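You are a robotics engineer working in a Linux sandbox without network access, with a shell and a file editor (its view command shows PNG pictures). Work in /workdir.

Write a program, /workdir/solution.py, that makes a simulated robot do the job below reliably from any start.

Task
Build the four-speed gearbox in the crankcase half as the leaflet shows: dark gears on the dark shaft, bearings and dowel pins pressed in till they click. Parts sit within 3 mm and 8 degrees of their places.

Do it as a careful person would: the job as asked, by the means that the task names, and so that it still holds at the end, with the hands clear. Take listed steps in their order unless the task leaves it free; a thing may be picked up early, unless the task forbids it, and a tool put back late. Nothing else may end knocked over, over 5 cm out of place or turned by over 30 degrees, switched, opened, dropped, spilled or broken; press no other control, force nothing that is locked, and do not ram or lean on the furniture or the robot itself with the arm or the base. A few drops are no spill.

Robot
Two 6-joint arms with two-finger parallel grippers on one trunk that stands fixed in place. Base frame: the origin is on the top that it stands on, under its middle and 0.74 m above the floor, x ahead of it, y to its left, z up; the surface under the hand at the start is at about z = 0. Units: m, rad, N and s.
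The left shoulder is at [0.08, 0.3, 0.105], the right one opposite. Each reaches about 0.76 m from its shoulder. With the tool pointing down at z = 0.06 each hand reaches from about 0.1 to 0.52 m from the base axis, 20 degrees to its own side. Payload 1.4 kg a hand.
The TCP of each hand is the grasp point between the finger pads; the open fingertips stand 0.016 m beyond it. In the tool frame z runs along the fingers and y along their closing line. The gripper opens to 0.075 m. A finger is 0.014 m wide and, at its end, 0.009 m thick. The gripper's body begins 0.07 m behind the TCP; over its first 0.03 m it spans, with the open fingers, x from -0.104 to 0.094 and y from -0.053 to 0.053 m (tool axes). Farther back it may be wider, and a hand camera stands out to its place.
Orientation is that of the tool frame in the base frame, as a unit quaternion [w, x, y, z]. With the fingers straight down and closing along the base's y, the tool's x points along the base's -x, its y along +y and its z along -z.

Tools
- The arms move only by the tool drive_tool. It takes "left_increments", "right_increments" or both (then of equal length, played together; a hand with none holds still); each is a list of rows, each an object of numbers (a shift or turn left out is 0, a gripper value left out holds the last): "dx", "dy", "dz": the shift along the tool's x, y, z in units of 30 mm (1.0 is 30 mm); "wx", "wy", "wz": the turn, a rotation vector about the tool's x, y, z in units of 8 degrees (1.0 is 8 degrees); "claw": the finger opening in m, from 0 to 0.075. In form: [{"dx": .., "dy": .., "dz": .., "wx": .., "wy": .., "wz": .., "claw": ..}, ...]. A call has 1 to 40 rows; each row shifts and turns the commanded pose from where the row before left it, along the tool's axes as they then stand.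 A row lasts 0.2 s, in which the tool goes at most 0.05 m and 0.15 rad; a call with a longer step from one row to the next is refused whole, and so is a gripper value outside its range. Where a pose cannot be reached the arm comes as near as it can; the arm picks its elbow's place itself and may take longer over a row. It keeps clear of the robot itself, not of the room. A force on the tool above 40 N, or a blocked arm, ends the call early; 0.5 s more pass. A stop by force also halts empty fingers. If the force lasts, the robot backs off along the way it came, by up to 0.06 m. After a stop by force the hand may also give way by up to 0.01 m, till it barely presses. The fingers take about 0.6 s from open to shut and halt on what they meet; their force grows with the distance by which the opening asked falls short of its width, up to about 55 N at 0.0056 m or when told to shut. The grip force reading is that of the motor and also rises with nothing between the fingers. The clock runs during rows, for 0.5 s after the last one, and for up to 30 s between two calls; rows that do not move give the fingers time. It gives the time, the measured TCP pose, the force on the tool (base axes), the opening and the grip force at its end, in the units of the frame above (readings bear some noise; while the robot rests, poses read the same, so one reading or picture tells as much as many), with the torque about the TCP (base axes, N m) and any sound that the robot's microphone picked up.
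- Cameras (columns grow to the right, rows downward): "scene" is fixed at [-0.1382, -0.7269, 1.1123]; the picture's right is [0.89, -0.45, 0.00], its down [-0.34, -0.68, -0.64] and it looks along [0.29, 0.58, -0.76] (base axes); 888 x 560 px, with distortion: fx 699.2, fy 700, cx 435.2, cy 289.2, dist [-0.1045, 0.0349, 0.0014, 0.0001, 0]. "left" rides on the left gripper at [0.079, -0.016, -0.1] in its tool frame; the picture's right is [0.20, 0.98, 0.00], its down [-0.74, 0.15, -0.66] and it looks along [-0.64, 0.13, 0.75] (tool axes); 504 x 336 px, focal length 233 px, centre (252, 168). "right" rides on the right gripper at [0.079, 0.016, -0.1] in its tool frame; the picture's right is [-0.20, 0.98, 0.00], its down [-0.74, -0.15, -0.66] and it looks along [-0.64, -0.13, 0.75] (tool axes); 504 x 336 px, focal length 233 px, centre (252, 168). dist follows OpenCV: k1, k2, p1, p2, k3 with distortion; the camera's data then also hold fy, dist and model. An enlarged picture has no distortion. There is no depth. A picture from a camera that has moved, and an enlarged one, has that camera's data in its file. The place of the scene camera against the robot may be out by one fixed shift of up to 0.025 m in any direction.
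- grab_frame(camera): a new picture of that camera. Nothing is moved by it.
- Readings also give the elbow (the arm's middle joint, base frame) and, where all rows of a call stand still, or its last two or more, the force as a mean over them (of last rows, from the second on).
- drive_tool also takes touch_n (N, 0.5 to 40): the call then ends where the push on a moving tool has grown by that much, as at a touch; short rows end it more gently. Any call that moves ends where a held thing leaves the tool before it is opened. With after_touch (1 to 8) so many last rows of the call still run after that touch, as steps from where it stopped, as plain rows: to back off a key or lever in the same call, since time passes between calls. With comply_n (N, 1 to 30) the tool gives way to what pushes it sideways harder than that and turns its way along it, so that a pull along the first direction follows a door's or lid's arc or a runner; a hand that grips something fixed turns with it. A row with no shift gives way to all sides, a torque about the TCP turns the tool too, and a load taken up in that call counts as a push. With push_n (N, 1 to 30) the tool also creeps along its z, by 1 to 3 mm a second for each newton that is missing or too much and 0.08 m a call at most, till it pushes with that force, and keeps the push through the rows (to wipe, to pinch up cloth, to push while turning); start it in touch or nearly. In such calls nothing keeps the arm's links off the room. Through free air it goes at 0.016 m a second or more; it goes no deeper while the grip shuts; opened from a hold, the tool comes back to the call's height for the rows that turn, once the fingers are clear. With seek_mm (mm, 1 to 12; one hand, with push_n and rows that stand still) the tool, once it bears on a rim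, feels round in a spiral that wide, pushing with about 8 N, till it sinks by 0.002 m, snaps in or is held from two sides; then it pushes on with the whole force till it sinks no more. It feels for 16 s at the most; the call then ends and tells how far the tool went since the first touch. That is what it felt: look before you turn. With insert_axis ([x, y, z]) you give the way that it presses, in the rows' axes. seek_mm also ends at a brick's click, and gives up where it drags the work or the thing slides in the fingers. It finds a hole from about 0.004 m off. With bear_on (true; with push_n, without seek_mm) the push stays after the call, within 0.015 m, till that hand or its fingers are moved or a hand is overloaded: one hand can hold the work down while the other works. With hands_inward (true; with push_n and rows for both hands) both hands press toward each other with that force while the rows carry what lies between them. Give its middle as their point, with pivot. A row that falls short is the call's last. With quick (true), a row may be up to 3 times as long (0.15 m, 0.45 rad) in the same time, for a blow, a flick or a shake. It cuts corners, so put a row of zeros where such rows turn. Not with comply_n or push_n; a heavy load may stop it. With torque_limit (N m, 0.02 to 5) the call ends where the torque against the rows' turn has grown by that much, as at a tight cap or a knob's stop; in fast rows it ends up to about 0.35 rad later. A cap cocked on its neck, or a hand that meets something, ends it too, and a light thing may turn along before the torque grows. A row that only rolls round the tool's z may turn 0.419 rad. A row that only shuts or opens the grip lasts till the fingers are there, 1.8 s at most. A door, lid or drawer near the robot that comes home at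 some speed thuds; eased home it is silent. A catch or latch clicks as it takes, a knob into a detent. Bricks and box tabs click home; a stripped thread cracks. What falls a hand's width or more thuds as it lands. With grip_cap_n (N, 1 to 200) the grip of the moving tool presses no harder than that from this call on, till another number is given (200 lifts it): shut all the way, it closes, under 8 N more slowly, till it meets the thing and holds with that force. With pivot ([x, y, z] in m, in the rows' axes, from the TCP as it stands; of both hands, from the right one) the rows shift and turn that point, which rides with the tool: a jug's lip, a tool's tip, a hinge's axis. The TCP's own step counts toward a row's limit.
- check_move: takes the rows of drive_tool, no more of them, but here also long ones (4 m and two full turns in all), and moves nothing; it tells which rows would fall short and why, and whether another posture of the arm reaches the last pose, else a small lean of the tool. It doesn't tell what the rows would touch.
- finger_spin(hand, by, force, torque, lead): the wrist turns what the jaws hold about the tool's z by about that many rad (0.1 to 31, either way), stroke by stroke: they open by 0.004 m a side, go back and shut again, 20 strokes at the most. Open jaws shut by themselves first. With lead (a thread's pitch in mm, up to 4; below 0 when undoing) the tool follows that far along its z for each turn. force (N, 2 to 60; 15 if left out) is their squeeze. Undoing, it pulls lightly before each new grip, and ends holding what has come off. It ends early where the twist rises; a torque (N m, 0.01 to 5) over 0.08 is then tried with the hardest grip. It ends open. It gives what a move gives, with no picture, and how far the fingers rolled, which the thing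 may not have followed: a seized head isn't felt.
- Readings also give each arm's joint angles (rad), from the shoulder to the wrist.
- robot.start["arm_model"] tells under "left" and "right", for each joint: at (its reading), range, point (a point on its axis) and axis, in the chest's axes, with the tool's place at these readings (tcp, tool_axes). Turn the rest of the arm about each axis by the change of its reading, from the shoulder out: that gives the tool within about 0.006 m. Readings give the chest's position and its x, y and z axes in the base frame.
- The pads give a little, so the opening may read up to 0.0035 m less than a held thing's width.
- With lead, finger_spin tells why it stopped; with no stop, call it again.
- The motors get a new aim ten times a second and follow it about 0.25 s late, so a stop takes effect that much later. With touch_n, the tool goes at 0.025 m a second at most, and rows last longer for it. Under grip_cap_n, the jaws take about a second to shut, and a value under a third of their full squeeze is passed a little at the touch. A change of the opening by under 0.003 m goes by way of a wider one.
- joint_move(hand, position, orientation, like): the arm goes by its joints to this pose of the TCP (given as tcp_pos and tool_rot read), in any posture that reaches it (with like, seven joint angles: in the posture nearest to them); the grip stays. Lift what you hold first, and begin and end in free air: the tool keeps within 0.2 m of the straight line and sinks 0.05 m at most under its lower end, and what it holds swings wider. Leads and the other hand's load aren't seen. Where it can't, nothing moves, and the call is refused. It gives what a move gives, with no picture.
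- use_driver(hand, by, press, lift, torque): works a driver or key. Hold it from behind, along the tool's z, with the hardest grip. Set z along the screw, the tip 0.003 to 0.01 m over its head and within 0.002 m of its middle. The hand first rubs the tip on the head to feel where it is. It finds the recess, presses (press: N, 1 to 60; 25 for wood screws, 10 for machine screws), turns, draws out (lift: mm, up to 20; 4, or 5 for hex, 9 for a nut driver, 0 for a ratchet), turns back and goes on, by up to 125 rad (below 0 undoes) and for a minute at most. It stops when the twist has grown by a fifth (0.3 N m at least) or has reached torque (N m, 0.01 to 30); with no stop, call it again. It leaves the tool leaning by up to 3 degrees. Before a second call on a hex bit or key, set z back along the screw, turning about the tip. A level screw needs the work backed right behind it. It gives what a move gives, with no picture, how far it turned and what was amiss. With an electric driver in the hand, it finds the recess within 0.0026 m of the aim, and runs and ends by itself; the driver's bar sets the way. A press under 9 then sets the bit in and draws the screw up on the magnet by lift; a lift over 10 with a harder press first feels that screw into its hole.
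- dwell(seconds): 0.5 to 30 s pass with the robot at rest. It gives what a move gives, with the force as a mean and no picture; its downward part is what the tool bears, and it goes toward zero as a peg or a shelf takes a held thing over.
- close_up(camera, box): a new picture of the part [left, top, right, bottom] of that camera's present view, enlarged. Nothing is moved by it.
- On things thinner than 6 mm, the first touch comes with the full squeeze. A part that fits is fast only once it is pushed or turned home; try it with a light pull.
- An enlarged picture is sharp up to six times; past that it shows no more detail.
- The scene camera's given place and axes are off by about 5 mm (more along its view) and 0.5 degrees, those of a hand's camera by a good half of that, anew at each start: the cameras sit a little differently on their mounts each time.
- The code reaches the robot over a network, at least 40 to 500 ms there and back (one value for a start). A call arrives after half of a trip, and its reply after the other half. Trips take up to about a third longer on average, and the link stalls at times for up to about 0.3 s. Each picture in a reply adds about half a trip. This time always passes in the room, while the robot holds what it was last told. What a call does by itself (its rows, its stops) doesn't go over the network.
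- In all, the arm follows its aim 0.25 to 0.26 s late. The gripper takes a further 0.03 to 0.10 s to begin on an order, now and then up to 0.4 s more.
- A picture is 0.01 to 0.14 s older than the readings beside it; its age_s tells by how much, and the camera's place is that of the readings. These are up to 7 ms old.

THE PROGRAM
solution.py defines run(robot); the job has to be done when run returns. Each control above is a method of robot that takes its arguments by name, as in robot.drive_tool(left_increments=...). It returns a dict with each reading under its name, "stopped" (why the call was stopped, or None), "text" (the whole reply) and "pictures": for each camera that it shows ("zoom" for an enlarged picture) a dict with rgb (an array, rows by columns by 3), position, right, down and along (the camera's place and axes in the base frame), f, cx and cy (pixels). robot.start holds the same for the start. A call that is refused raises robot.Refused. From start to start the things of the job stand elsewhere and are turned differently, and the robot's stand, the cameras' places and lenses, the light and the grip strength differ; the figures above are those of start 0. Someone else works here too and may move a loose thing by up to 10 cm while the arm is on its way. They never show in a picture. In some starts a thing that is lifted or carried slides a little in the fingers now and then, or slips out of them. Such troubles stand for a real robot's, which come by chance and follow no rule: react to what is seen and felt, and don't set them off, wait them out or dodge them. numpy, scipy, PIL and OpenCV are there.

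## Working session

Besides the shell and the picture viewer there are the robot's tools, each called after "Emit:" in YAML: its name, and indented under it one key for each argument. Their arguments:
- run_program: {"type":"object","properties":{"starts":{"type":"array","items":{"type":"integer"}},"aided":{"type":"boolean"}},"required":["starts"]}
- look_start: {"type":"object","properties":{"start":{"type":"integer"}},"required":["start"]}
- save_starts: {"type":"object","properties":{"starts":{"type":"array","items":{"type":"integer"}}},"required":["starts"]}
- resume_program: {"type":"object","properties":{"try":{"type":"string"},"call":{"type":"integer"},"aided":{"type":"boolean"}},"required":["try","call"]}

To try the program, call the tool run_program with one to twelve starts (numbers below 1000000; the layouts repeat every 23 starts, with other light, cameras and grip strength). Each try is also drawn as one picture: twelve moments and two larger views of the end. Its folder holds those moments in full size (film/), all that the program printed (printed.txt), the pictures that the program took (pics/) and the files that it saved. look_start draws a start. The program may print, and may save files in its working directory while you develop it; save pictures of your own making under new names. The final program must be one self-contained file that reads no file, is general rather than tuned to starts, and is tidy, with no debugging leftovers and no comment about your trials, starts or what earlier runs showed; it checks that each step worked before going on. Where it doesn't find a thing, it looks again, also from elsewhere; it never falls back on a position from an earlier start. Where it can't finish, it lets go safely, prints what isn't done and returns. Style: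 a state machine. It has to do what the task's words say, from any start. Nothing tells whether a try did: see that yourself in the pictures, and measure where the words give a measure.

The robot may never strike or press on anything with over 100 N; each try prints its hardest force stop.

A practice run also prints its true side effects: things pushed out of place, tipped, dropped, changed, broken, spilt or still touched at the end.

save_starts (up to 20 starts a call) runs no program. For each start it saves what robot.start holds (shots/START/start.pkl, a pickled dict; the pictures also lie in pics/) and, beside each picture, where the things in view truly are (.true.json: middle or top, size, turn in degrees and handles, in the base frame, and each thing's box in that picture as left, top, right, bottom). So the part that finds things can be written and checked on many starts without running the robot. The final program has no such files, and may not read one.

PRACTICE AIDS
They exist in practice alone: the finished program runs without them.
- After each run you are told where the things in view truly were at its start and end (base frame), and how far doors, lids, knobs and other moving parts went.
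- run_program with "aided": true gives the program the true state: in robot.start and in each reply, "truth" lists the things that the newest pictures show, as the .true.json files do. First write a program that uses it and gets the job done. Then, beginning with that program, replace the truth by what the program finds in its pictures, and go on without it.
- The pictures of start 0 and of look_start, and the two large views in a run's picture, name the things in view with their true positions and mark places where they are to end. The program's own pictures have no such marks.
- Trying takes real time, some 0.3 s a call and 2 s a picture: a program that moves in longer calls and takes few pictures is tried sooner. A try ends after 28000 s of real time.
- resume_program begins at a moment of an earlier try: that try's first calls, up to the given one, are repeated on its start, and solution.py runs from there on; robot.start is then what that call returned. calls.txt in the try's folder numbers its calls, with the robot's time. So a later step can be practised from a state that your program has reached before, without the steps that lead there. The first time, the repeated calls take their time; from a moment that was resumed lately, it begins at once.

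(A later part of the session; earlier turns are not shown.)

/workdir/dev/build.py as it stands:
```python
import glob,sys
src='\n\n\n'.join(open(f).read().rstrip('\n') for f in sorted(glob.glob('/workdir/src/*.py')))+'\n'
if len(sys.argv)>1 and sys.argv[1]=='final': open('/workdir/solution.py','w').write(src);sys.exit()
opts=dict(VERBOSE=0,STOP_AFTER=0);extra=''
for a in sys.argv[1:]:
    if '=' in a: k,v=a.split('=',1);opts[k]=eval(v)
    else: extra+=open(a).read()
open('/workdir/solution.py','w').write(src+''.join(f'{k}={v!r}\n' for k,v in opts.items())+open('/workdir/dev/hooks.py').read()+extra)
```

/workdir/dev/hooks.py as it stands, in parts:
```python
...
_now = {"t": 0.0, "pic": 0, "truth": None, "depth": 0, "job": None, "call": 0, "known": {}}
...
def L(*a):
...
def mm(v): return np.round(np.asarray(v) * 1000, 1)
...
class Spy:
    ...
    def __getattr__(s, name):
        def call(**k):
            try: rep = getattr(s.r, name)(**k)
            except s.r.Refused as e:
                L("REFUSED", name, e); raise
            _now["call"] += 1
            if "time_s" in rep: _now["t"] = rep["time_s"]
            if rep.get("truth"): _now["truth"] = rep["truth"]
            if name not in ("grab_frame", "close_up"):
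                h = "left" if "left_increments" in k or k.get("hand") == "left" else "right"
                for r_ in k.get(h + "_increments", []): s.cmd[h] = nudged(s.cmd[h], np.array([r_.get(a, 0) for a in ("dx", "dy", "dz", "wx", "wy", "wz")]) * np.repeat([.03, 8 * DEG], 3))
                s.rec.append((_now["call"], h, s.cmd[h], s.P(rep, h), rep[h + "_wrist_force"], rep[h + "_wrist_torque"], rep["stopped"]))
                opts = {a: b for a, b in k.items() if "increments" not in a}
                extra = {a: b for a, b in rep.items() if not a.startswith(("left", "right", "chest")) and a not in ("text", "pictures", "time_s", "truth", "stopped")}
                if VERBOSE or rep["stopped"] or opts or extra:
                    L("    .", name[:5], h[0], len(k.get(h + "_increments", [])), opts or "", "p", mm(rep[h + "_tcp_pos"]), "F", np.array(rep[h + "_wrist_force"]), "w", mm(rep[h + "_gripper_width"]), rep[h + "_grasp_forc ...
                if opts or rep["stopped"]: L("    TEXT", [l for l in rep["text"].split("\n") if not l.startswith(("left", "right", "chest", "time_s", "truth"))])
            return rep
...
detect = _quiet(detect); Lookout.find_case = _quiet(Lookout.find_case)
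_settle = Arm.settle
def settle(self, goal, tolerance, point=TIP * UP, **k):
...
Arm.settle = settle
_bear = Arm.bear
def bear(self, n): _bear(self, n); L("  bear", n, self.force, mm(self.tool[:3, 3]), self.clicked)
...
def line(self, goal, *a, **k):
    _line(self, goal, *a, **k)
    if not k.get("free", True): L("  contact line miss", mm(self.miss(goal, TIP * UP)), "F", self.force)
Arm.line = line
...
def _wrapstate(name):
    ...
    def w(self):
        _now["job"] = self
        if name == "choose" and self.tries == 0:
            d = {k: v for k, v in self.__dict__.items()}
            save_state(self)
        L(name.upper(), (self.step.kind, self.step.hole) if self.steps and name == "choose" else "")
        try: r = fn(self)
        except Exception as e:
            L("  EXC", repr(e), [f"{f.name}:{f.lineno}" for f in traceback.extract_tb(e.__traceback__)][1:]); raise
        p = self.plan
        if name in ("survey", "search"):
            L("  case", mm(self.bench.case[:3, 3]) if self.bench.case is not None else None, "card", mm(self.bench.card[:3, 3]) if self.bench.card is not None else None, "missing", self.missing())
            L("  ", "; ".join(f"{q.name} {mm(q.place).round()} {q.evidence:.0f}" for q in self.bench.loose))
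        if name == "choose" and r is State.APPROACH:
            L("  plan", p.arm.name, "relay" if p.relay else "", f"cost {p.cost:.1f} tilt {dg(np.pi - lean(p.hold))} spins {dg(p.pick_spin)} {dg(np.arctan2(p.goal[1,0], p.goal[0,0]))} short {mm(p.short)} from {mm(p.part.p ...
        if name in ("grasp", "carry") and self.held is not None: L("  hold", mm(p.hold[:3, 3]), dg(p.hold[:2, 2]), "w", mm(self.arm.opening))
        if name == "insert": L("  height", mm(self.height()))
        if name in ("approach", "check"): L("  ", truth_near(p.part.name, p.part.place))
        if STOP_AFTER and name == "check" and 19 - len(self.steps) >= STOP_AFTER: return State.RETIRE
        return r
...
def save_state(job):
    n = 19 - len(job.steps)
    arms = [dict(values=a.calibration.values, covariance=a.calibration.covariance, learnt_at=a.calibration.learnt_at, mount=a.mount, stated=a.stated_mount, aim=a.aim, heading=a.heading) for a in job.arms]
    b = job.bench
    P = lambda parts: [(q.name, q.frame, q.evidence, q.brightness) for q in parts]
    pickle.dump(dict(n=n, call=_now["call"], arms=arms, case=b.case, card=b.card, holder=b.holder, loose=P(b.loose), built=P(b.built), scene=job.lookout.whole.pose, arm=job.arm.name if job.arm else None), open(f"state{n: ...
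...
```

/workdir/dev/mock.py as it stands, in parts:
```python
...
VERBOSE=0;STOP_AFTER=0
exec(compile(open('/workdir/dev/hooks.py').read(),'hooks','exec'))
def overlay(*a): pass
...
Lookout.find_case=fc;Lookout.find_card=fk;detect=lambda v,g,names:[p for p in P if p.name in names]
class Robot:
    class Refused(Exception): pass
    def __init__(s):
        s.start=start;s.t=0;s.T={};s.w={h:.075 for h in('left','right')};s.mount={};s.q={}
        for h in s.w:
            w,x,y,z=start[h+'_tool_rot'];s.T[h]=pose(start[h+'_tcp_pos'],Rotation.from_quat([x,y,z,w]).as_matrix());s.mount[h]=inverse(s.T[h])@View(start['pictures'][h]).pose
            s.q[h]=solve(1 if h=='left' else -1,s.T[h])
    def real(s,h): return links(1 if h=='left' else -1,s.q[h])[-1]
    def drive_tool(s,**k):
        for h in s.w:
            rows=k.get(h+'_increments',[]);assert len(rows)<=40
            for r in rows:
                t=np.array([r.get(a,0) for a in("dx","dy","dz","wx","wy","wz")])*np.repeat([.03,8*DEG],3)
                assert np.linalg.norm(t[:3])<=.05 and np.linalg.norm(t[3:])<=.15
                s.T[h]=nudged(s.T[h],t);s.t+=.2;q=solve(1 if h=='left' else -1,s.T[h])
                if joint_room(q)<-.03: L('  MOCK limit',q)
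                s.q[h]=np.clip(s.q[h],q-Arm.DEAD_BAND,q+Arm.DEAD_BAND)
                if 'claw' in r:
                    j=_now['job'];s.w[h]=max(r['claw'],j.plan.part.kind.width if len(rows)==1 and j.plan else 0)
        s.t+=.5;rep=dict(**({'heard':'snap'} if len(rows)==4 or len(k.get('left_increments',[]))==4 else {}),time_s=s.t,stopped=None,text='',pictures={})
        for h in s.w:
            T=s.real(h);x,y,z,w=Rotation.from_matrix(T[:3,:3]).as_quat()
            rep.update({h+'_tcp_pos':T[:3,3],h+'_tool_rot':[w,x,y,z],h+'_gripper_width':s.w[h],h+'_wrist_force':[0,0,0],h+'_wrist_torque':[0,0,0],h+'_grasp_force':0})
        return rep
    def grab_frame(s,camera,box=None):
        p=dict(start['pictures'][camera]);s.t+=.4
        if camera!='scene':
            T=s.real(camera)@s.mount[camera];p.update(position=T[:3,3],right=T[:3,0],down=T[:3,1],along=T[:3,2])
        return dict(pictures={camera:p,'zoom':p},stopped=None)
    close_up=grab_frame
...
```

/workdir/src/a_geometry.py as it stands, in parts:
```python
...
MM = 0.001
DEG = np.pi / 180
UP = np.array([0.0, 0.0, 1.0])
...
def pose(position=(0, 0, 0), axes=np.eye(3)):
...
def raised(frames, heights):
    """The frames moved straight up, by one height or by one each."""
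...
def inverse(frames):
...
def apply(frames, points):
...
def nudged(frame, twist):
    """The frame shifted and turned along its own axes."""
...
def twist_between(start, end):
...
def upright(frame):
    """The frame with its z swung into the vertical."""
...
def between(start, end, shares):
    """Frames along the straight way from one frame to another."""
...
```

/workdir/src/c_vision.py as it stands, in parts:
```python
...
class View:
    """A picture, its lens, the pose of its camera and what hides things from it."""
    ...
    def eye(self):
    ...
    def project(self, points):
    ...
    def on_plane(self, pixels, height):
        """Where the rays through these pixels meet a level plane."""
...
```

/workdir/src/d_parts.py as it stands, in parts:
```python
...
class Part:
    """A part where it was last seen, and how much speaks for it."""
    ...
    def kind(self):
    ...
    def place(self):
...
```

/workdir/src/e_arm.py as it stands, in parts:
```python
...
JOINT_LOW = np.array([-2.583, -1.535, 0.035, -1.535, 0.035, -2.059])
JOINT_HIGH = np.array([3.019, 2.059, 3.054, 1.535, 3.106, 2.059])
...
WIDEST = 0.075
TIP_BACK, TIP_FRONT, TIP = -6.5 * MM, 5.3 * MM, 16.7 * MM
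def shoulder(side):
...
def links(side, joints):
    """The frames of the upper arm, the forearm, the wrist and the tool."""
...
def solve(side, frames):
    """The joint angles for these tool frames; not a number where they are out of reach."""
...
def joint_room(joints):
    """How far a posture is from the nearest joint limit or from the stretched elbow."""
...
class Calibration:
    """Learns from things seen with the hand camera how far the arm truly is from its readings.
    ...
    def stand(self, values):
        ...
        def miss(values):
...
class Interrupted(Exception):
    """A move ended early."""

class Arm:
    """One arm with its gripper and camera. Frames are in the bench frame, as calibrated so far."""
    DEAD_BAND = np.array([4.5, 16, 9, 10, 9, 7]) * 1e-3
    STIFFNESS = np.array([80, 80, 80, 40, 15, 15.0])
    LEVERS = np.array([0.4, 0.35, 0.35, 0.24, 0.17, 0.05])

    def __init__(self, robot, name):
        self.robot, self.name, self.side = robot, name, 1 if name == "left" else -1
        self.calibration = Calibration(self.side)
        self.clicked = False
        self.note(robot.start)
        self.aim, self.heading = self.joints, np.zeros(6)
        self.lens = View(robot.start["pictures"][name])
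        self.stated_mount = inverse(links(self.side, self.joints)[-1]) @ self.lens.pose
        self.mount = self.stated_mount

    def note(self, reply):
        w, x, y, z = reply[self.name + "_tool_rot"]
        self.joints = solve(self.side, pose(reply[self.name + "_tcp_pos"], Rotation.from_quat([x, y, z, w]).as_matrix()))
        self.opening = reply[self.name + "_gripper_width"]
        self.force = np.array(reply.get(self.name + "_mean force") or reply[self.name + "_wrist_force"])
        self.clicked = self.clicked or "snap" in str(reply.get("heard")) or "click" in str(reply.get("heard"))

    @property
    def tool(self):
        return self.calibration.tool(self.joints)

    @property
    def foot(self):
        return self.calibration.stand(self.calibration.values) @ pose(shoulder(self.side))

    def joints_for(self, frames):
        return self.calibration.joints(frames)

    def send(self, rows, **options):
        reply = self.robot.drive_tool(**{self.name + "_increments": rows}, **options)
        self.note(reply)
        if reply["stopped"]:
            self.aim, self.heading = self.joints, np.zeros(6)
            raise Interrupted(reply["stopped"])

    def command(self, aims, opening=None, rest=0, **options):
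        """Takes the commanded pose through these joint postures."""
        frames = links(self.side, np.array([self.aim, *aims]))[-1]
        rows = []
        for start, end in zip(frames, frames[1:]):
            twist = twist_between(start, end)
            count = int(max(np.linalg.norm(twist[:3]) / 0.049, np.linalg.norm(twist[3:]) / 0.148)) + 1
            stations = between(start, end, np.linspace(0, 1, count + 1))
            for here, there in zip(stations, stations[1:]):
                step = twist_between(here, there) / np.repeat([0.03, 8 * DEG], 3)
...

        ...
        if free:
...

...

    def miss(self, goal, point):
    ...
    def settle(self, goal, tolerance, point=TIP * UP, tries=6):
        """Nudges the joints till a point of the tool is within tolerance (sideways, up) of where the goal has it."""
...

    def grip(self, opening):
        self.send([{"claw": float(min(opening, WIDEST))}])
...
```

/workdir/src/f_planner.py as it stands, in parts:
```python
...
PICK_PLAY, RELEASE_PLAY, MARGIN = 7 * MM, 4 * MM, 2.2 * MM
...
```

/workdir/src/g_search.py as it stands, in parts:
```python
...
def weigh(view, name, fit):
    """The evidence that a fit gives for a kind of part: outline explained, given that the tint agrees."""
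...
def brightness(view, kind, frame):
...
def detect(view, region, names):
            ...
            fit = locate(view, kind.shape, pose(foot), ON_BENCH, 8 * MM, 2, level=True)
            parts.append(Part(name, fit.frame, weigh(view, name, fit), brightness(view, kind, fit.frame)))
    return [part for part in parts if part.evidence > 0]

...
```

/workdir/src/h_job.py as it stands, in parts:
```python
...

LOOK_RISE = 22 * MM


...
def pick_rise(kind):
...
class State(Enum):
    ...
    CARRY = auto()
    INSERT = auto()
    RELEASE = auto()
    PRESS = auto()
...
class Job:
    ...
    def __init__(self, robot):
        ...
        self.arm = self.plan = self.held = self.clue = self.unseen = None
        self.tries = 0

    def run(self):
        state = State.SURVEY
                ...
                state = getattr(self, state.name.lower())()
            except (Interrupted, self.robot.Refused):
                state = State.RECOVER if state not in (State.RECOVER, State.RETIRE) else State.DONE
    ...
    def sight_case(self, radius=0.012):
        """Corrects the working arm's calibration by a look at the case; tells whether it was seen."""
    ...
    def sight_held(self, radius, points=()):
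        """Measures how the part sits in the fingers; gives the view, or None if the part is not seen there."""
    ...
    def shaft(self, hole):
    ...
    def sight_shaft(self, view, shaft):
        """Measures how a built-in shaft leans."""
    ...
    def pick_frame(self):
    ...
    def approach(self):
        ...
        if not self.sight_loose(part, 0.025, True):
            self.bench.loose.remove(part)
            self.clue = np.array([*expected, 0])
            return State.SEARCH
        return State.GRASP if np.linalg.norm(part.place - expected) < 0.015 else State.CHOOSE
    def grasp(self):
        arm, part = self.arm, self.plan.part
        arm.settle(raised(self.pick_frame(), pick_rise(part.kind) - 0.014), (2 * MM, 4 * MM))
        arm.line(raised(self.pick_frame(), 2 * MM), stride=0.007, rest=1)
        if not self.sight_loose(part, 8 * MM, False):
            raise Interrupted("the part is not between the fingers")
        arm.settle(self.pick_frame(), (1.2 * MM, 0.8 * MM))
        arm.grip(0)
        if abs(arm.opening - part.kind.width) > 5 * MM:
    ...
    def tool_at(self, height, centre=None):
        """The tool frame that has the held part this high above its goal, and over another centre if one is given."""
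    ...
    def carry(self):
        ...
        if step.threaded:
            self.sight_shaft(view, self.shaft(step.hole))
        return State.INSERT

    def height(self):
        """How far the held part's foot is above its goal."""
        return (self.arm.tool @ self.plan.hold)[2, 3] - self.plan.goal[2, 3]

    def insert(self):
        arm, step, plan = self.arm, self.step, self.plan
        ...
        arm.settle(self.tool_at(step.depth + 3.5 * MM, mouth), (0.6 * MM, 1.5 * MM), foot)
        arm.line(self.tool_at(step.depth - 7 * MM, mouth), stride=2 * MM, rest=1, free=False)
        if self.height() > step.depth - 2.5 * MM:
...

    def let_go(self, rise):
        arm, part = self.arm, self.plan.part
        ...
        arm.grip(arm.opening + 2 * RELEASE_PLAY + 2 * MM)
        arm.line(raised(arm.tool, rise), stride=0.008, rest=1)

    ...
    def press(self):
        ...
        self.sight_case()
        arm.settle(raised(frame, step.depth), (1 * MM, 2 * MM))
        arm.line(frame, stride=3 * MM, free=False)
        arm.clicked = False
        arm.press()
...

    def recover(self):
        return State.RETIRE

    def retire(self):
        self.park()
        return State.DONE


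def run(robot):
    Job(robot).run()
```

```bash
cd /workdir && python3 - <<'E'
import re
p='src/e_arm.py';s=open(p).read()
a=s.index('class Arm:');b=s.index('    def grip(self, opening):')
new='''class Arm:
    """One arm with its gripper and camera. Frames are in the bench frame, as calibrated so far.

    A joint moves only once its aim leads it by more than a dead band, whose middle and width are learnt on the way."""
    STIFFNESS = np.array([80, 80, 80, 40, 15, 15.0])
    LEVERS = np.array([0.4, 0.35, 0.35, 0.24, 0.17, 0.05])
    SHOULDER, WRIST_PITCH, WRIST_ROLL = FINE = [1, 3, 4]

    def __init__(self, robot, name):
        self.robot, self.name, self.side = robot, name, 1 if name == "left" else -1
        self.calibration = Calibration(self.side)
        self.clicked = False
        self.note(robot.start)
        self.commanded = links(self.side, self.joints)[-1]
        self.sag, self.band = np.array([0, -4, -3, 0, 0, 0]) * 1e-3, np.array([5, 19, 15, 14, 11, 10]) * 1e-3
        self.lens = View(robot.start["pictures"][name])
        self.stated_mount = inverse(self.commanded) @ self.lens.pose
        self.mount = self.stated_mount

    def note(self, reply):
        w, x, y, z = reply[self.name + "_tool_rot"]
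        self.joints = solve(self.side, pose(reply[self.name + "_tcp_pos"], Rotation.from_quat([x, y, z, w]).as_matrix()))
        self.opening = reply[self.name + "_gripper_width"]
        self.force = np.array(reply.get(self.name + "_mean force") or reply[self.name + "_wrist_force"])
        self.clicked = self.clicked or "snap" in str(reply.get("heard")) or "click" in str(reply.get("heard"))

    @property
    def tool(self):
        return self.calibration.tool(self.joints)

    @property
    def aim(self):
        return solve(self.side, self.commanded)

    @property
    def foot(self):
        return self.calibration.stand(self.calibration.values) @ pose(shoulder(self.side))

    def joints_for(self, frames):
        return self.calibration.joints(frames)

    def slopes(self, point):
        """How a point of the tool moves with each joint."""
        places = apply(self.calibration.tool(self.joints + 1e-6 * np.vstack([np.zeros(6), np.eye(6)])), point)
        return (places[1:] - places[0]) / 1e-6

    def send(self, rows, **options):
        reply = self.robot.drive_tool(**{self.name + "_increments": rows}, **options)
        self.note(reply)
        if reply["stopped"]:
            self.commanded = links(self.side, self.joints)[-1]
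            raise Interrupted(reply["stopped"])

    def command(self, aims, opening=None, rest=1):
        """Takes the commanded pose through these joint postures, in steps as fine as the robot takes them."""
        rows, commanded = [], self.commanded
        for end in links(self.side, np.array(aims))[-1]:
            twist = twist_between(commanded, end)
            count = int(max(np.linalg.norm(twist[:3]) / 0.049, np.linalg.norm(twist[3:]) / 0.148)) + 1
            for station in between(commanded, end, np.arange(1, count + 1) / count):
                step = twist_between(commanded, station).round(4)
                commanded = nudged(commanded, step)
                step = step / np.repeat([0.03, 8 * DEG], 3)
                rows.append((dict(zip(("dx", "dy", "dz", "wx", "wy", "wz"), map(float, step))), commanded))
        rows += [({}, commanded) for _ in range(rest)]
        if opening is not None:
            rows[0][0]["claw"] = float(min(opening, WIDEST))
        for first in range(0, len(rows), 40):
            batch, before = rows[first:first + 40], self.commanded
            self.commanded = batch[-1][1]
            try:
                self.send([row for row, _ in batch])
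            except self.robot.Refused as refusal:
                self.commanded = before
                raise Interrupted(str(refusal)) from refusal

    def follow(self, path, opening=None, rest=1, free=True, leading=None):
        """Drives through postures, leading each joint by its dead band; free tells that nothing is touched."""
        start = last = self.joints
        if leading is None:
            leading = np.clip((self.aim - start - self.sag) / self.band, -1, 1)
        aims, turn = [], start
        for joints in path:
            turn = np.where((joints - last) * (last - turn) < 0, last, turn)
            leading = np.clip(leading + (joints - last) * self.LEVERS / (0.3 * MM), -1, 1)
            aims.append(joints + self.sag + self.band * leading)
            last = joints
        self.command(aims, opening, rest)
        if free:
            moved = (np.abs(leading) == 1) & ((self.joints - turn) * leading > 0.004)
            surprise = np.clip(last - self.joints, -0.008, 0.008) * moved
            self.sag, self.band = self.sag + 0.3 * surprise, self.band + 0.1 * surprise * leading

    def line(self, goal, stride=0.01, **options):
        """Moves the tool straight to a frame."""
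        twist = twist_between(self.tool, goal)
        count = int(max(np.linalg.norm(twist[:3]), 0.2 * np.linalg.norm(twist[3:])) / stride) + 1
        path = self.joints_for(between(self.tool, goal, np.arange(1, count + 1) / count))
        if joint_room(path[-1]) < -0.1 or np.isnan(path).any():
            raise Interrupted("out of reach")
        self.follow(np.clip(path, JOINT_LOW + 0.02, JOINT_HIGH - 0.02), **options)

    def nudge(self, change, rows=1, free=True):
        """Turns some joints, while friction holds the others still."""
        self.follow(self.joints + np.outer(np.arange(1, rows + 1) / rows, change), free=free, leading=np.sign(change))

    def fine_change(self, point, target):
        """The turns of shoulder and wrist that bring a point of the tool to a target, and how far each moves it."""
        slopes, change = self.slopes(point), np.zeros(6)
        change[self.FINE] = np.linalg.solve(slopes[self.FINE].T, target - apply(self.tool, point))
        return change, np.abs(change) * np.linalg.norm(slopes, axis=1)

    def centre(self, point, target, height, tolerance, tries=7):
        """Brings a point of the tool to a height over a target, so that the shoulder alone would take it there."""
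        for _ in range(tries):
            change, ways = self.fine_change(point, target)
            lift = self.slopes(point)[self.SHOULDER, 2]
            change[self.SHOULDER] += height / lift
            ways[self.SHOULDER] = abs(change[self.SHOULDER] * lift)
            amiss = ways > np.where(np.arange(6) == self.SHOULDER, tolerance[1], tolerance[0])
            if not amiss.any():
                return True
            self.nudge(change * amiss)
        return False

    def lower(self, point, height, free=False):
        """Takes a point of the tool down or up to a height with the shoulder alone, which keeps it over its place."""
        way = height - apply(self.tool, point)[2]
        change = np.eye(6)[self.SHOULDER] * way / self.slopes(point)[self.SHOULDER, 2]
        self.nudge(change, int(abs(way) / (2.5 * MM)) + 1, free)

    def bear(self, newtons):
        """Stretches the soft joints so that the fingertips press straight down with this force."""
        change = self.slopes(TIP * UP) @ (self.force - newtons * UP) / self.STIFFNESS
        self.command(self.aim + np.outer([0.33, 0.67, 1], change))

    def ease(self):
        """Takes back what the arm presses with."""
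        for _ in range(3):
            self.command([self.joints + self.sag], rest=0)
            if np.linalg.norm(self.force) < 6:
                break

    def press(self):
        """Presses down ever harder till something clicks; tells whether it did."""
        for newtons in (10, 17, 23, 28, 33):
            if not self.clicked:
                self.bear(newtons)
        self.ease()
        return self.clicked

'''
s=s[:a]+new+s[b:]
s=s.replace('''    def send(self, rows, **options):
        reply = self.robot.drive_tool(**{self.name + "_increments": rows}, **options)''','''    def send(self, rows):
        reply = self.robot.drive_tool(**{self.name + "_increments": rows})''')
s=s.replace("    SHOULDER, WRIST_PITCH, WRIST_ROLL = FINE = [1, 3, 4]\n","    SHOULDER, FINE = 1, [1, 3, 4]\n")
open(p,'w').write(s)

p='src/g_search.py';s=open(p).read()
s=s.replace('''            parts.append(Part(name, fit.frame, weigh(view, name, fit), brightness(view, kind, fit.frame)))
''','''            frame = pose(view.on_plane(view.project(fit.frame[:3, 3]), foot[2]), upright(fit.frame)[:3, :3])
            parts.append(Part(name, frame, weigh(view, name, fit), brightness(view, kind, fit.frame)))
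''')
open(p,'w').write(s)

p='src/h_job.py';s=open(p).read()
s=s.replace("    INSERT = auto()\n","    ALIGN = auto()\n    ENTER = auto()\n    INSERT = auto()\n")
s=s.replace("        self.tries = 0\n\n    def run","        self.tries = self.taps = 0\n\n    def run")
s=s.replace("except (Interrupted, self.robot.Refused):","except Interrupted:")
s=s.replace('''        arm.settle(raised(self.pick_frame(), pick_rise(part.kind) - 0.014), (2 * MM, 4 * MM))
        arm.line(raised(self.pick_frame(), 2 * MM), stride=0.007, rest=1)
''','''        tips, rise = TIP * UP, pick_rise(part.kind) - 0.014
        arm.line(raised(self.pick_frame(), rise))
        arm.centre(tips, apply(raised(self.pick_frame(), rise), tips), 0, (1.5 * MM, 4 * MM))
        arm.line(raised(self.pick_frame(), 4 * MM), stride=0.007)
''')
s=s.replace("        arm.settle(self.pick_frame(), (1.2 * MM, 0.8 * MM))\n","        arm.centre(tips, apply(self.pick_frame(), tips), 0, (1 * MM, 0.8 * MM))\n")
s=s.replace("        self.bench.loose.remove(part)\n        arm.line(raised(arm.tool, LOOK_RISE), stride=0.006, rest=1)","        self.bench.loose.remove(part)\n        self.taps = 0\n        arm.line(raised(arm.tool, LOOK_RISE), stride=0.006)")
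s=s.replace('''            self.sight_shaft(view, self.shaft(step.hole))
        return State.INSERT
''','''            self.sight_shaft(view, self.shaft(step.hole))
        if step.threaded:
            arm.line(self.tool_at(step.depth + LOOK_RISE - 5 * MM, self.mouth()))
        arm.line(self.tool_at(step.depth + HOVER, self.mouth()), stride=6 * MM)
        return State.ALIGN
''')
a=s.index("    def insert(self):");b=s.index("    def let_go")
s=s[:a]+'''    def align(self):
        """Brings the held part over the mouth; after a miss it aims a little to one side."""
        arm, target = self.arm, self.mouth() + TAP_PATTERN[self.taps]
        arm.centre(self.plan.hold[:3, 3], target, HOVER, (1.5 * MM, 2.5 * MM))
        for look in range(3):
            if not self.sight_case():
                raise Interrupted("the case is not seen")
            if look == 0 and self.taps and self.sight_held(6 * MM) is None:
                raise Interrupted("the part is not seen in the fingers")
            before = arm.tool
            arm.centre(self.plan.hold[:3, 3], target, HOVER, (0.6 * MM, 2.5 * MM))
            if np.linalg.norm(twist_between(before, arm.tool)[:3]) < 2 * MM:
                break
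        return State.ENTER

    def enter(self):
        arm, step, foot, mouth = self.arm, self.step, self.plan.hold[:3, 3], self.mouth()
        arm.clicked = False
        arm.lower(foot, mouth[2] - 7 * MM)
        if self.height() > step.depth - 2.5 * MM and arm.force[2] < 4:
            arm.lower(foot, mouth[2] - 9 * MM)
        if self.height() < step.depth - 2.5 * MM:
            return State.INSERT
        arm.lower(foot, mouth[2] + HOVER)
        self.taps += 1
        if self.taps == len(TAP_PATTERN):
            raise Interrupted("the part does not enter")
        if self.taps % 3 and not step.threaded:
            return State.ALIGN
        arm.line(raised(arm.tool, LOOK_RISE - HOVER), stride=6 * MM)
        return State.CARRY

    def insert(self):
        arm, step, plan = self.arm, self.step, self.plan
        if step.threaded:
            arm.line(self.tool_at(step.depth - 0.016, self.mouth()), stride=4 * MM, free=False)
        if not step.pressed:
            arm.line(self.tool_at(plan.short - 2 * MM * (plan.short < MM)), stride=5 * MM, free=False)
        elif plan.short < 2 * MM:
            arm.press()
        return State.RELEASE

'''+s[b:]
s=s.replace("LOOK_RISE = 22 * MM\n",'''LOOK_RISE, HOVER = 22 * MM, 5.5 * MM
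TAP_PATTERN = [radius * MM * np.array([np.cos(2.4 * tap), np.sin(2.4 * tap), 0])
               for tap, radius in enumerate([0, 0, 1.2, 1.4, 1.6, 1.8, 2.0, 2.3, 2.6, 2.9, 3.2, 3.5])]
''')
s=s.replace("        arm.settle(raised(frame, step.depth), (1 * MM, 2 * MM))\n        arm.line(frame, stride=3 * MM, free=False)\n",
"        arm.line(raised(frame, step.depth))\n        arm.centre(TIP * UP, apply(frame, TIP * UP), step.depth, (1 * MM, 2.5 * MM))\n        arm.lower(TIP * UP, apply(frame, TIP * UP)[2])\n")
s=s.replace(", rest=1, free=False)",", free=False)").replace("stride=0.008, rest=1)","stride=0.008)")
open(p,'w').write(s)

p='dev/hooks.py';s=open(p).read()
a=s.index("_settle = Arm.settle");b=s.index("_bear = Arm.bear")
s=s[:a]+'''_centre = Arm.centre
def centre(self, point, target, height, tolerance, **k):
    c = _now["call"]; r = _centre(self, point, target, height, tolerance, **k); ch, w = self.fine_change(point, target)
    L("  centre", r, _now["call"] - c, mm((w * np.sign(ch))[[3, 4]]), "h", mm(apply(self.tool, point)[2] - target[2] - height)); _now["target"] = target; return r
Arm.centre = centre
_lower = Arm.lower
def lower(self, point, height, **k):
    _lower(self, point, height, **k); L("  lower", mm(apply(self.tool, point) - _now["target"]), "aim", mm(height - _now["target"][2]), "F", self.force)
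Arm.lower = lower
_nudge = Arm.nudge
def nudge(self, change, rows=1, free=True):
    q = self.joints; _nudge(self, change, rows, free)
    if free and VERBOSE: L("    nudge", mm(change[[1, 3, 4]]), "got", mm(self.joints - q), "sag", mm(self.sag), "band", mm(self.band))
Arm.nudge = nudge
'''+s[b:]
s=s.replace('mm(self.miss(goal, TIP * UP))','mm(apply(self.tool, TIP * UP) - apply(goal, TIP * UP))')
s=s.replace('aim=a.aim, heading=a.heading','commanded=a.commanded, sag=a.sag, band=a.band')
s=s.replace('''np.array([r_.get(a, 0) for a in ("dx", "dy", "dz", "wx", "wy", "wz")]) * np.repeat([.03, 8 * DEG], 3))''','''(np.array([r_.get(a, 0) for a in ("dx", "dy", "dz", "wx", "wy", "wz")]) * np.repeat([.03, 8 * DEG], 3)).round(4))''')
s=s.replace('if name == "insert": L(','if name in ("enter", "insert"): L(')
open(p,'w').write(s)
p='dev/mock.py';s=open(p).read()
s=s.replace("q-Arm.DEAD_BAND,q+Arm.DEAD_BAND","q-DB,q+DB").replace("class Robot:","DB=np.array([5,19,15,14,11,10])*1e-3\nclass Robot:")
open(p,'w').write(s)
E
python3 dev/mock.py 0 && tail -30 /tmp/mock0/log.txt | cut -c1-200
```

```text
left 0 t 597.1999999999977 real 32
 454  561.5 CARRY 
 456  566.2   fit Case q0.90 n400 d [0. 0. 0.] [0. 0. 0.] at [379.1 124.    0. ] z [0. 0.]
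 457  566.2   fit dowel pin q0.90 n400 d [0. 0. 0.] [-0. -0. -0.] at [429.2  56.4  73. ] z [ 0. -0.]
 458  568.3     . drive r 4  p [425.3  52.   86.7] F [0 0 0] w 10.0 0  {'heard': 'snap'}
 458  568.3   hold [ 7.2  0.1 29.8] [-23.8  -0.1] w 10.0
 458  568.3 ALIGN 
 458  568.3   centre True 0 [-0.6  0. ] h 0.1
 459  568.3   fit Case q0.90 n400 d [0. 0. 0.] [0. 0. 0.] at [379.1 124.    0. ] z [0. 0.]
 459  568.3   centre True 0 [-0.6  0. ] h 0.1
 459  568.3 ENTER 
 460  570.6   lower [-1.  -0.9 -7. ] aim -7.0 F [0 0 0]
 460  570.6   height 3.0
 460  570.6 INSERT 
 460  570.6   height 3.0
 460  570.6 RELEASE 
 463  573.5 PRESS 
 466  583.5   fit Case q0.90 n400 d [0. 0. 0.] [0. 0. 0.] at [379.1 124.    0. ] z [0. 0.]
 467  585.0   centre True 0 [-0.7 -0. ] h -0.1
 468  586.5   lower [-0.7  0.5  0. ] aim 0.0 F [0 0 0]
 469  587.8     . drive l 4  p [426.3  58.7  54.3] F [0 0 0] w 0.0 0  {'heard': 'snap'}
 469  587.8   bear 10 [0 0 0] [426.3  58.7  54.3] True
 472  591.7 CHECK 
 473  591.7   fit Case q0.90 n400 d [0. 0. 0.] [0. 0. 0.] at [379.1 124.    0. ] z [0. 0.]
 474  591.7   fit dowel pin q0.90 n400 d [0. 0. 0.] [-0.  0. -0.] at [429.2  56.3  41. ] z [-0.  0.]
 474  591.7    
 474  591.7 CHOOSE 
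 474  591.7 RETIRE 
 475  597.2 
 475  597.2 calib left [ 0. -0.  0.  0.  0.  0.  0. -0. -0. -0. -0.  0. -0.] [ 0.  0. -0.] [-0. -0. -0.]
 475  597.2 calib right [-0.  0.  0. -0.  0. -0. -0. -0.  0. -0. -0.  0. -0.] [-0.  0.  0.] [ 0.  0. -0.]
```

```bash
cd /workdir && python3 - <<'E'
p='src/h_job.py';s=open(p).read()
s=s.replace("except Interrupted:","except (Interrupted, self.robot.Refused):")
s=s.replace('''    def recover(self):
        return State.RETIRE
''','''    def recover(self):
        arm = self.arm
        self.tries += 1
        if arm is None or self.plan is None or self.tries > 5:
            return State.RETIRE
        if self.held is not None and arm.opening > self.plan.part.kind.width - 5 * MM:
            self.taps = 0
            arm.line(raised(arm.tool, LOOK_RISE))
            return State.SET_DOWN if self.plan.relay else State.CARRY
        if self.held is not None:
            self.clue, self.held = (arm.tool[:3, 3] + self.plan.part.frame[:3, 3]) / 2 * [1, 1, 0], None
        arm.grip(self.plan.part.kind.width + 2 * RELEASE_PLAY)
        arm.line(raised(arm.tool, max(0.06 - arm.tool[2, 3], 0.005)))
        return State.CHOOSE
''')
open(p,'w').write(s)
E
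python3 dev/build.py VERBOSE=1
```

```text
(no output)
```

Emit:
run_program:
  starts: [0,1,2,3,4,6]
  aided: true

```text
start 0: the program ran to its end; ended at 1631 s after 998 calls; force stops 0; side effects: none; picture: runs/012_start0/film.png
truly, at the start (base frame, m): dark main shaft middle [0.454, -0.117, 0.054], turned -103.0 degrees; bright counter shaft middle [0.442, -0.17, 0.054], turned -103.0 degrees; shift drum middle [0.491, 0.189, 0.041], turned 25.0 degrees; kick starter shaft middle [0.128, -0.043, 0.055], turned -97.0 degrees; white-ringed bright gear middle [0.428, 0.307, 0.008], turned 132.0 degrees; red-ringed bright gear middle [0.2, 0.047, 0.008], turned -175.0 degrees; red-ringed dark gear middle [0.488, 0.405, 0.008], turned -76.0 degrees; yellow-ringed bright gear middle [0.221, 0.172, 0.008], turned -97.0 degrees; yellow-ringed dark gear middle [0.314, 0.418, 0.008], turned 12.0 degrees; blue-ringed bright gear middle [0.218, 0.43, 0.008], turned -145.0 degrees; blue-ringed dark gear middle [0.232, 0.308, 0.008], turned -35.0 degrees; spacer ring middle [0.245, -0.255, 0.005], turned 31.0 degrees; bronze bush middle [0.127, -0.142, 0.007], turned 177.0 degrees; spacer ring middle [0.175, -0.056, 0.005], turned 90.0 degrees; bronze bush middle [0.198, -0.154, 0.007], turned -169.0 degrees; shaft bearing middle [0.252, -0.108, 0.005], turned -18.0 degrees
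truly, at the end (base frame, m): dark main shaft middle [0.36, 0.142, 0.074], turned -81.0 degrees; bright counter shaft middle [0.36, 0.103, 0.074], turned -53.0 degrees; shift drum middle [0.408, 0.13, 0.067], turned 37.0 degrees; kick starter shaft middle [0.36, 0.055, 0.081], turned -61.0 degrees; white-ringed bright gear middle [0.36, 0.102, 0.043], turned 84.0 degrees; red-ringed bright gear middle [0.36, 0.102, 0.058], turned 161.0 degrees; red-ringed dark gear middle [0.36, 0.142, 0.058], turned -168.0 degrees; yellow-ringed bright gear middle [0.36, 0.103, 0.073], turned -158.0 degrees; yellow-ringed dark gear middle [0.36, 0.142, 0.073], turned -87.0 degrees; blue-ringed bright gear middle [0.36, 0.103, 0.088], turned 91.0 degrees; blue-ringed dark gear middle [0.36, 0.142, 0.088], turned -142.0 degrees; spacer ring middle [0.36, 0.103, 0.1], turned 128.0 degrees; bronze bush middle [0.36, 0.103, 0.112], turned -161.0 degrees; spacer ring middle [0.36, 0.142, 0.1], turned 79.0 degrees; bronze bush middle [0.36, 0.142, 0.112], turned -178.0 degrees; shaft bearing middle [0.36, 0.142, 0.031], turned -17.0 degrees
left 1 t 1631.2 real 1883

start 1: the program ran to its end; ended at 349 s after 169 calls; force stops 0; side effects: none; picture: runs/012_start1/film.png
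truly, at the start (base frame, m): dark main shaft middle [0.485, -0.074, 0.054], turned -112.0 degrees; bright counter shaft middle [0.465, -0.126, 0.054], turned -112.0 degrees; shift drum middle [0.226, 0.084, 0.041], turned -86.0 degrees; kick starter shaft middle [0.138, -0.091, 0.055], turned -135.0 degrees; white-ringed bright gear middle [0.395, 0.299, 0.008], turned -147.0 degrees; red-ringed bright gear middle [0.498, 0.478, 0.008], turned 92.0 degrees; red-ringed dark gear middle [0.251, 0.311, 0.008], turned 134.0 degrees; yellow-ringed bright gear middle [0.181, 0.154, 0.008], turned -161.0 degrees; yellow-ringed dark gear middle [0.264, -0.1, 0.008], turned 136.0 degrees; blue-ringed bright gear middle [0.5, 0.199, 0.008], turned 113.0 degrees; blue-ringed dark gear middle [0.3, 0.437, 0.008], turned -5.0 degrees; spacer ring middle [0.327, -0.067, 0.005], turned -90.0 degrees; bronze bush middle [0.224, -0.182, 0.007], turned -63.0 degrees; bronze bush middle [0.152, -0.012, 0.007], turned -109.0 degrees; shaft bearing middle [0.148, -0.187, 0.005], turned 75.0 degrees; dowel pin middle [0.386, -0.341, 0.011], turned 147.0 degrees
truly, at the end (base frame, m): dark main shaft middle [0.485, -0.074, 0.054], turned -112.0 degrees; bright counter shaft middle [0.465, -0.126, 0.054], turned -112.0 degrees; shift drum middle [0.226, 0.084, 0.041], turned -86.0 degrees; kick starter shaft middle [0.138, -0.091, 0.055], turned -135.0 degrees; white-ringed bright gear middle [0.395, 0.299, 0.008], turned -147.0 degrees; red-ringed bright gear middle [0.498, 0.478, 0.008], turned 92.0 degrees; red-ringed dark gear middle [0.251, 0.311, 0.008], turned 134.0 degrees; yellow-ringed bright gear middle [0.181, 0.154, 0.008], turned -161.0 degrees; yellow-ringed dark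 gear middle [0.264, -0.1, 0.008], turned 136.0 degrees; blue-ringed bright gear middle [0.5, 0.199, 0.008], turned 113.0 degrees; blue-ringed dark gear middle [0.3, 0.437, 0.008], turned -5.0 degrees; spacer ring middle [0.327, -0.067, 0.005], turned -90.0 degrees; spacer ring middle [0.298, -0.263, 0.005], turned 143.0 degrees; bronze bush middle [0.152, -0.012, 0.007], turned -109.0 degrees; shaft bearing middle [0.148, -0.187, 0.005], turned 75.0 degrees; dowel pin middle [0.386, -0.341, 0.011], turned 147.0 degrees
left 18 t 348.4 real 424

start 2: the program ran to its end; ended at 1039 s after 711 calls; force stops 0; side effects: none; picture: runs/012_start2/film.png
truly, at the start (base frame, m): dark main shaft middle [0.444, -0.455, 0.054], turned -88.0 degrees; bright counter shaft middle [0.446, -0.51, 0.054], turned -88.0 degrees; shift drum middle [0.219, -0.521, 0.041], turned 49.0 degrees; kick starter shaft middle [0.385, -0.704, 0.055], turned 8.0 degrees; white-ringed bright gear middle [0.167, -0.051, 0.008], turned -150.0 degrees; red-ringed bright gear middle [0.298, 0.084, 0.008], turned 122.0 degrees; red-ringed dark gear middle [0.389, -0.103, 0.008], turned 167.0 degrees; yellow-ringed bright gear middle [0.458, -0.095, 0.008], turned -120.0 degrees; yellow-ringed dark gear middle [0.326, -0.073, 0.008], turned -33.0 degrees; blue-ringed bright gear middle [0.222, -0.275, 0.008], turned 25.0 degrees; blue-ringed dark gear middle [0.213, -0.151, 0.008], turned 86.0 degrees; spacer ring middle [0.266, -0.34, 0.005], turned 173.0 degrees; bronze bush middle [0.234, -0.425, 0.007], turned -176.0 degrees; spacer ring middle [0.535, -0.679, 0.005], turned -105.0 degrees; bronze bush middle [0.126, -0.424, 0.007], turned 70.0 degrees; shaft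 bearing middle [0.246, -0.211, 0.005], turned 117.0 degrees
truly, at the end (base frame, m): dark main shaft middle [0.36, -0.258, 0.074], turned -66.0 degrees; bright counter shaft middle [0.361, -0.297, 0.074], turned -66.0 degrees; shift drum middle [0.408, -0.27, 0.067], turned 108.0 degrees; kick starter shaft middle [0.36, -0.345, 0.081], turned 55.0 degrees; white-ringed bright gear middle [0.36, -0.298, 0.043], turned 100.0 degrees; red-ringed bright gear middle [0.361, -0.297, 0.058], turned 138.0 degrees; red-ringed dark gear middle [0.36, -0.258, 0.058], turned -158.0 degrees; yellow-ringed bright gear middle [0.361, -0.297, 0.073], turned -66.0 degrees; yellow-ringed dark gear middle [0.36, -0.257, 0.073], turned -10.0 degrees; blue-ringed bright gear middle [0.362, -0.297, 0.088], turned 109.0 degrees; blue-ringed dark gear middle [0.36, -0.257, 0.088], turned 110.0 degrees; spacer ring middle [0.36, -0.257, 0.1], turned -128.0 degrees; bronze bush middle [0.36, -0.257, 0.112], turned -110.0 degrees; spacer ring middle [0.362, -0.296, 0.1], turned -22.0 degrees; bronze bush middle [0.363, -0.296, 0.112], turned -150.0 degrees; dowel pin middle [0.551, -0.493, 0.011], turned 12.0 degrees
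left 1 t 1039.2 real 1343

start 3: the program ran to its end; ended at 1231 s after 728 calls; force stops 0; side effects: none; picture: runs/012_start3/film.png
truly, at the start (base frame, m): dark main shaft middle [0.447, -0.456, 0.054], turned -91.0 degrees; bright counter shaft middle [0.446, -0.511, 0.054], turned -91.0 degrees; shift drum middle [0.532, -0.582, 0.041], turned -163.0 degrees; kick starter shaft middle [0.421, -0.714, 0.055], turned -151.0 degrees; white-ringed bright gear middle [0.34, -0.053, 0.008], turned 3.0 degrees; red-ringed bright gear middle [0.311, 0.073, 0.008], turned 146.0 degrees; red-ringed dark gear middle [0.508, -0.198, 0.008], turned -34.0 degrees; yellow-ringed bright gear middle [0.434, 0.004, 0.008], turned 169.0 degrees; yellow-ringed dark gear middle [0.257, -0.274, 0.008], turned -81.0 degrees; blue-ringed bright gear middle [0.124, -0.103, 0.008], turned 108.0 degrees; blue-ringed dark gear middle [0.482, -0.122, 0.008], turned -46.0 degrees; spacer ring middle [0.165, -0.442, 0.005], turned -140.0 degrees; bronze bush middle [0.212, -0.622, 0.007], turned -41.0 degrees; spacer ring middle [0.225, -0.351, 0.005], turned 143.0 degrees; bronze bush middle [0.304, -0.667, 0.007], turned -136.0 degrees; shaft bearing middle [0.281, -0.143, 0.005], turned -40.0 degrees
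truly, at the end (base frame, m): dark main shaft middle [0.354, -0.255, 0.075], turned -67.0 degrees; bright counter shaft middle [0.36, -0.298, 0.074], turned -68.0 degrees; shift drum middle [0.408, -0.27, 0.067], turned -127.0 degrees; kick starter shaft middle [0.36, -0.345, 0.081], turned -102.0 degrees; white-ringed bright gear middle [0.36, -0.298, 0.043], turned 27.0 degrees; red-ringed bright gear middle [0.36, -0.298, 0.058], turned 170.0 degrees; red-ringed dark gear middle [0.356, -0.256, 0.059], turned 51.0 degrees; yellow-ringed bright gear middle [0.36, -0.298, 0.073], turned 49.0 degrees; yellow-ringed dark gear middle [0.354, -0.255, 0.073], turned 3.0 degrees; blue-ringed bright gear middle [0.36, -0.298, 0.088], turned -49.0 degrees; blue-ringed dark gear middle [0.352, -0.255, 0.088], turned 8.0 degrees; spacer ring middle [0.351, -0.254, 0.101], turned 7.0 degrees; bronze bush middle [0.349, -0.253, 0.113], turned 94.0 degrees; spacer ring middle [0.36, -0.298, 0.1], turned -85.0 degrees; bronze bush middle [0.36, -0.298, 0.112], turned -16.0 degrees; shaft bearing middle [0.36, -0.258, 0.031], turned 164.0 degrees
left 0 t 1230.8 real 1479

start 4: the program ran to its end; ended at 1297 s after 661 calls; force stops 0; side effects: none; picture: runs/012_start4/film.png
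truly, at the start (base frame, m): dark main shaft middle [0.476, -0.053, 0.054], turned -89.0 degrees; bright counter shaft middle [0.477, -0.108, 0.054], turned -89.0 degrees; shift drum middle [0.119, -0.101, 0.041], turned -146.0 degrees; kick starter shaft middle [0.581, -0.193, 0.055], turned -110.0 degrees; white-ringed bright gear middle [0.409, 0.305, 0.008], turned -2.0 degrees; red-ringed bright gear middle [0.217, 0.245, 0.008], turned -157.0 degrees; red-ringed dark gear middle [0.329, 0.335, 0.008], turned 62.0 degrees; yellow-ringed bright gear middle [0.236, 0.368, 0.008], turned 105.0 degrees; yellow-ringed dark gear middle [0.292, -0.043, 0.008], turned 16.0 degrees; blue-ringed bright gear middle [0.411, 0.454, 0.008], turned -55.0 degrees; blue-ringed dark gear middle [0.409, 0.382, 0.008], turned 68.0 degrees; spacer ring middle [0.203, 0.022, 0.005], turned -148.0 degrees; bronze bush middle [0.376, -0.137, 0.007], turned 28.0 degrees; spacer ring middle [0.21, -0.195, 0.005], turned 159.0 degrees; bronze bush middle [0.663, -0.238, 0.007], turned -107.0 degrees; shaft bearing middle [0.224, 0.153, 0.005], turned 92.0 degrees
truly, at the end (base frame, m): dark main shaft middle [0.36, 0.142, 0.074], turned -77.0 degrees; bright counter shaft middle [0.359, 0.102, 0.074], turned -42.0 degrees; shift drum middle [0.141, -0.069, 0.016], turned 168.0 degrees; kick starter shaft middle [0.36, 0.055, 0.081], turned -62.0 degrees; white-ringed bright gear middle [0.36, 0.102, 0.043], turned -2.0 degrees; red-ringed bright gear middle [0.36, 0.102, 0.058], turned 108.0 degrees; red-ringed dark gear middle [0.36, 0.143, 0.058], turned -34.0 degrees; yellow-ringed bright gear middle [0.359, 0.102, 0.073], turned -15.0 degrees; yellow-ringed dark gear middle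 [0.36, 0.142, 0.073], turned 16.0 degrees; blue-ringed bright gear middle [0.359, 0.102, 0.088], turned -163.0 degrees; blue-ringed dark gear middle [0.36, 0.142, 0.088], turned -64.0 degrees; spacer ring middle [0.36, 0.143, 0.1], turned -172.0 degrees; bronze bush middle [0.361, 0.142, 0.112], turned -7.0 degrees; spacer ring middle [0.358, 0.102, 0.1], turned 160.0 degrees; bronze bush middle [0.358, 0.102, 0.112], turned -24.0 degrees; shaft bearing middle [0.36, 0.142, 0.031], turned 92.0 degrees
left 3 t 1297.0 real 1514

start 6: the program ran to its end; ended at 733 s after 528 calls; force stops 0; side effects: gb bearing1 is still touched; picture: runs/012_start6/film.png
truly, at the start (base frame, m): dark main shaft middle [0.44, -0.457, 0.054], turned -87.0 degrees; bright counter shaft middle [0.443, -0.512, 0.054], turned -87.0 degrees; shift drum middle [0.218, -0.504, 0.041], turned -122.0 degrees; kick starter shaft middle [0.498, -0.393, 0.055], turned -1.0 degrees; white-ringed bright gear middle [0.27, 0.008, 0.008], turned -116.0 degrees; red-ringed bright gear middle [0.178, -0.188, 0.008], turned 48.0 degrees; red-ringed dark gear middle [0.488, 0.045, 0.008], turned 6.0 degrees; yellow-ringed bright gear middle [0.412, -0.107, 0.008], turned -120.0 degrees; yellow-ringed dark gear middle [0.253, -0.192, 0.008], turned -33.0 degrees; blue-ringed bright gear middle [0.47, -0.02, 0.008], turned -164.0 degrees; blue-ringed dark gear middle [0.215, -0.085, 0.008], turned 112.0 degrees; spacer ring middle [0.208, -0.67, 0.005], turned -19.0 degrees; bronze bush middle [0.172, -0.566, 0.007], turned -86.0 degrees; spacer ring middle [0.274, -0.727, 0.005], turned 121.0 degrees; bronze bush middle [0.302, -0.629, 0.007], turned 113.0 degrees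; shaft bearing middle [0.252, -0.396, 0.005], turned 76.0 degrees
truly, at the end (base frame, m): dark main shaft middle [0.44, -0.457, 0.054], turned -87.0 degrees; bright counter shaft middle [0.443, -0.512, 0.054], turned -87.0 degrees; shift drum middle [0.218, -0.504, 0.041], turned -122.0 degrees; kick starter shaft middle [0.498, -0.393, 0.055], turned -1.0 degrees; white-ringed bright gear middle [0.27, 0.008, 0.008], turned -116.0 degrees; red-ringed bright gear middle [0.178, -0.188, 0.008], turned 48.0 degrees; red-ringed dark gear middle [0.488, 0.045, 0.008], turned 6.0 degrees; yellow-ringed bright gear middle [0.412, -0.107, 0.008], turned -120.0 degrees; yellow-ringed dark gear middle [0.253, -0.192, 0.008], turned -33.0 degrees; blue-ringed bright gear middle [0.47, -0.02, 0.008], turned -164.0 degrees; blue-ringed dark gear middle [0.215, -0.085, 0.008], turned 112.0 degrees; spacer ring middle [0.208, -0.67, 0.005], turned -19.0 degrees; bronze bush middle [0.172, -0.566, 0.007], turned -86.0 degrees; spacer ring middle [0.274, -0.727, 0.005], turned 121.0 degrees; bronze bush middle [0.302, -0.629, 0.007], turned 113.0 degrees; shaft bearing middle [0.36, -0.258, 0.031], turned -8.0 degrees
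left 18 t 732.6 real 1060
```

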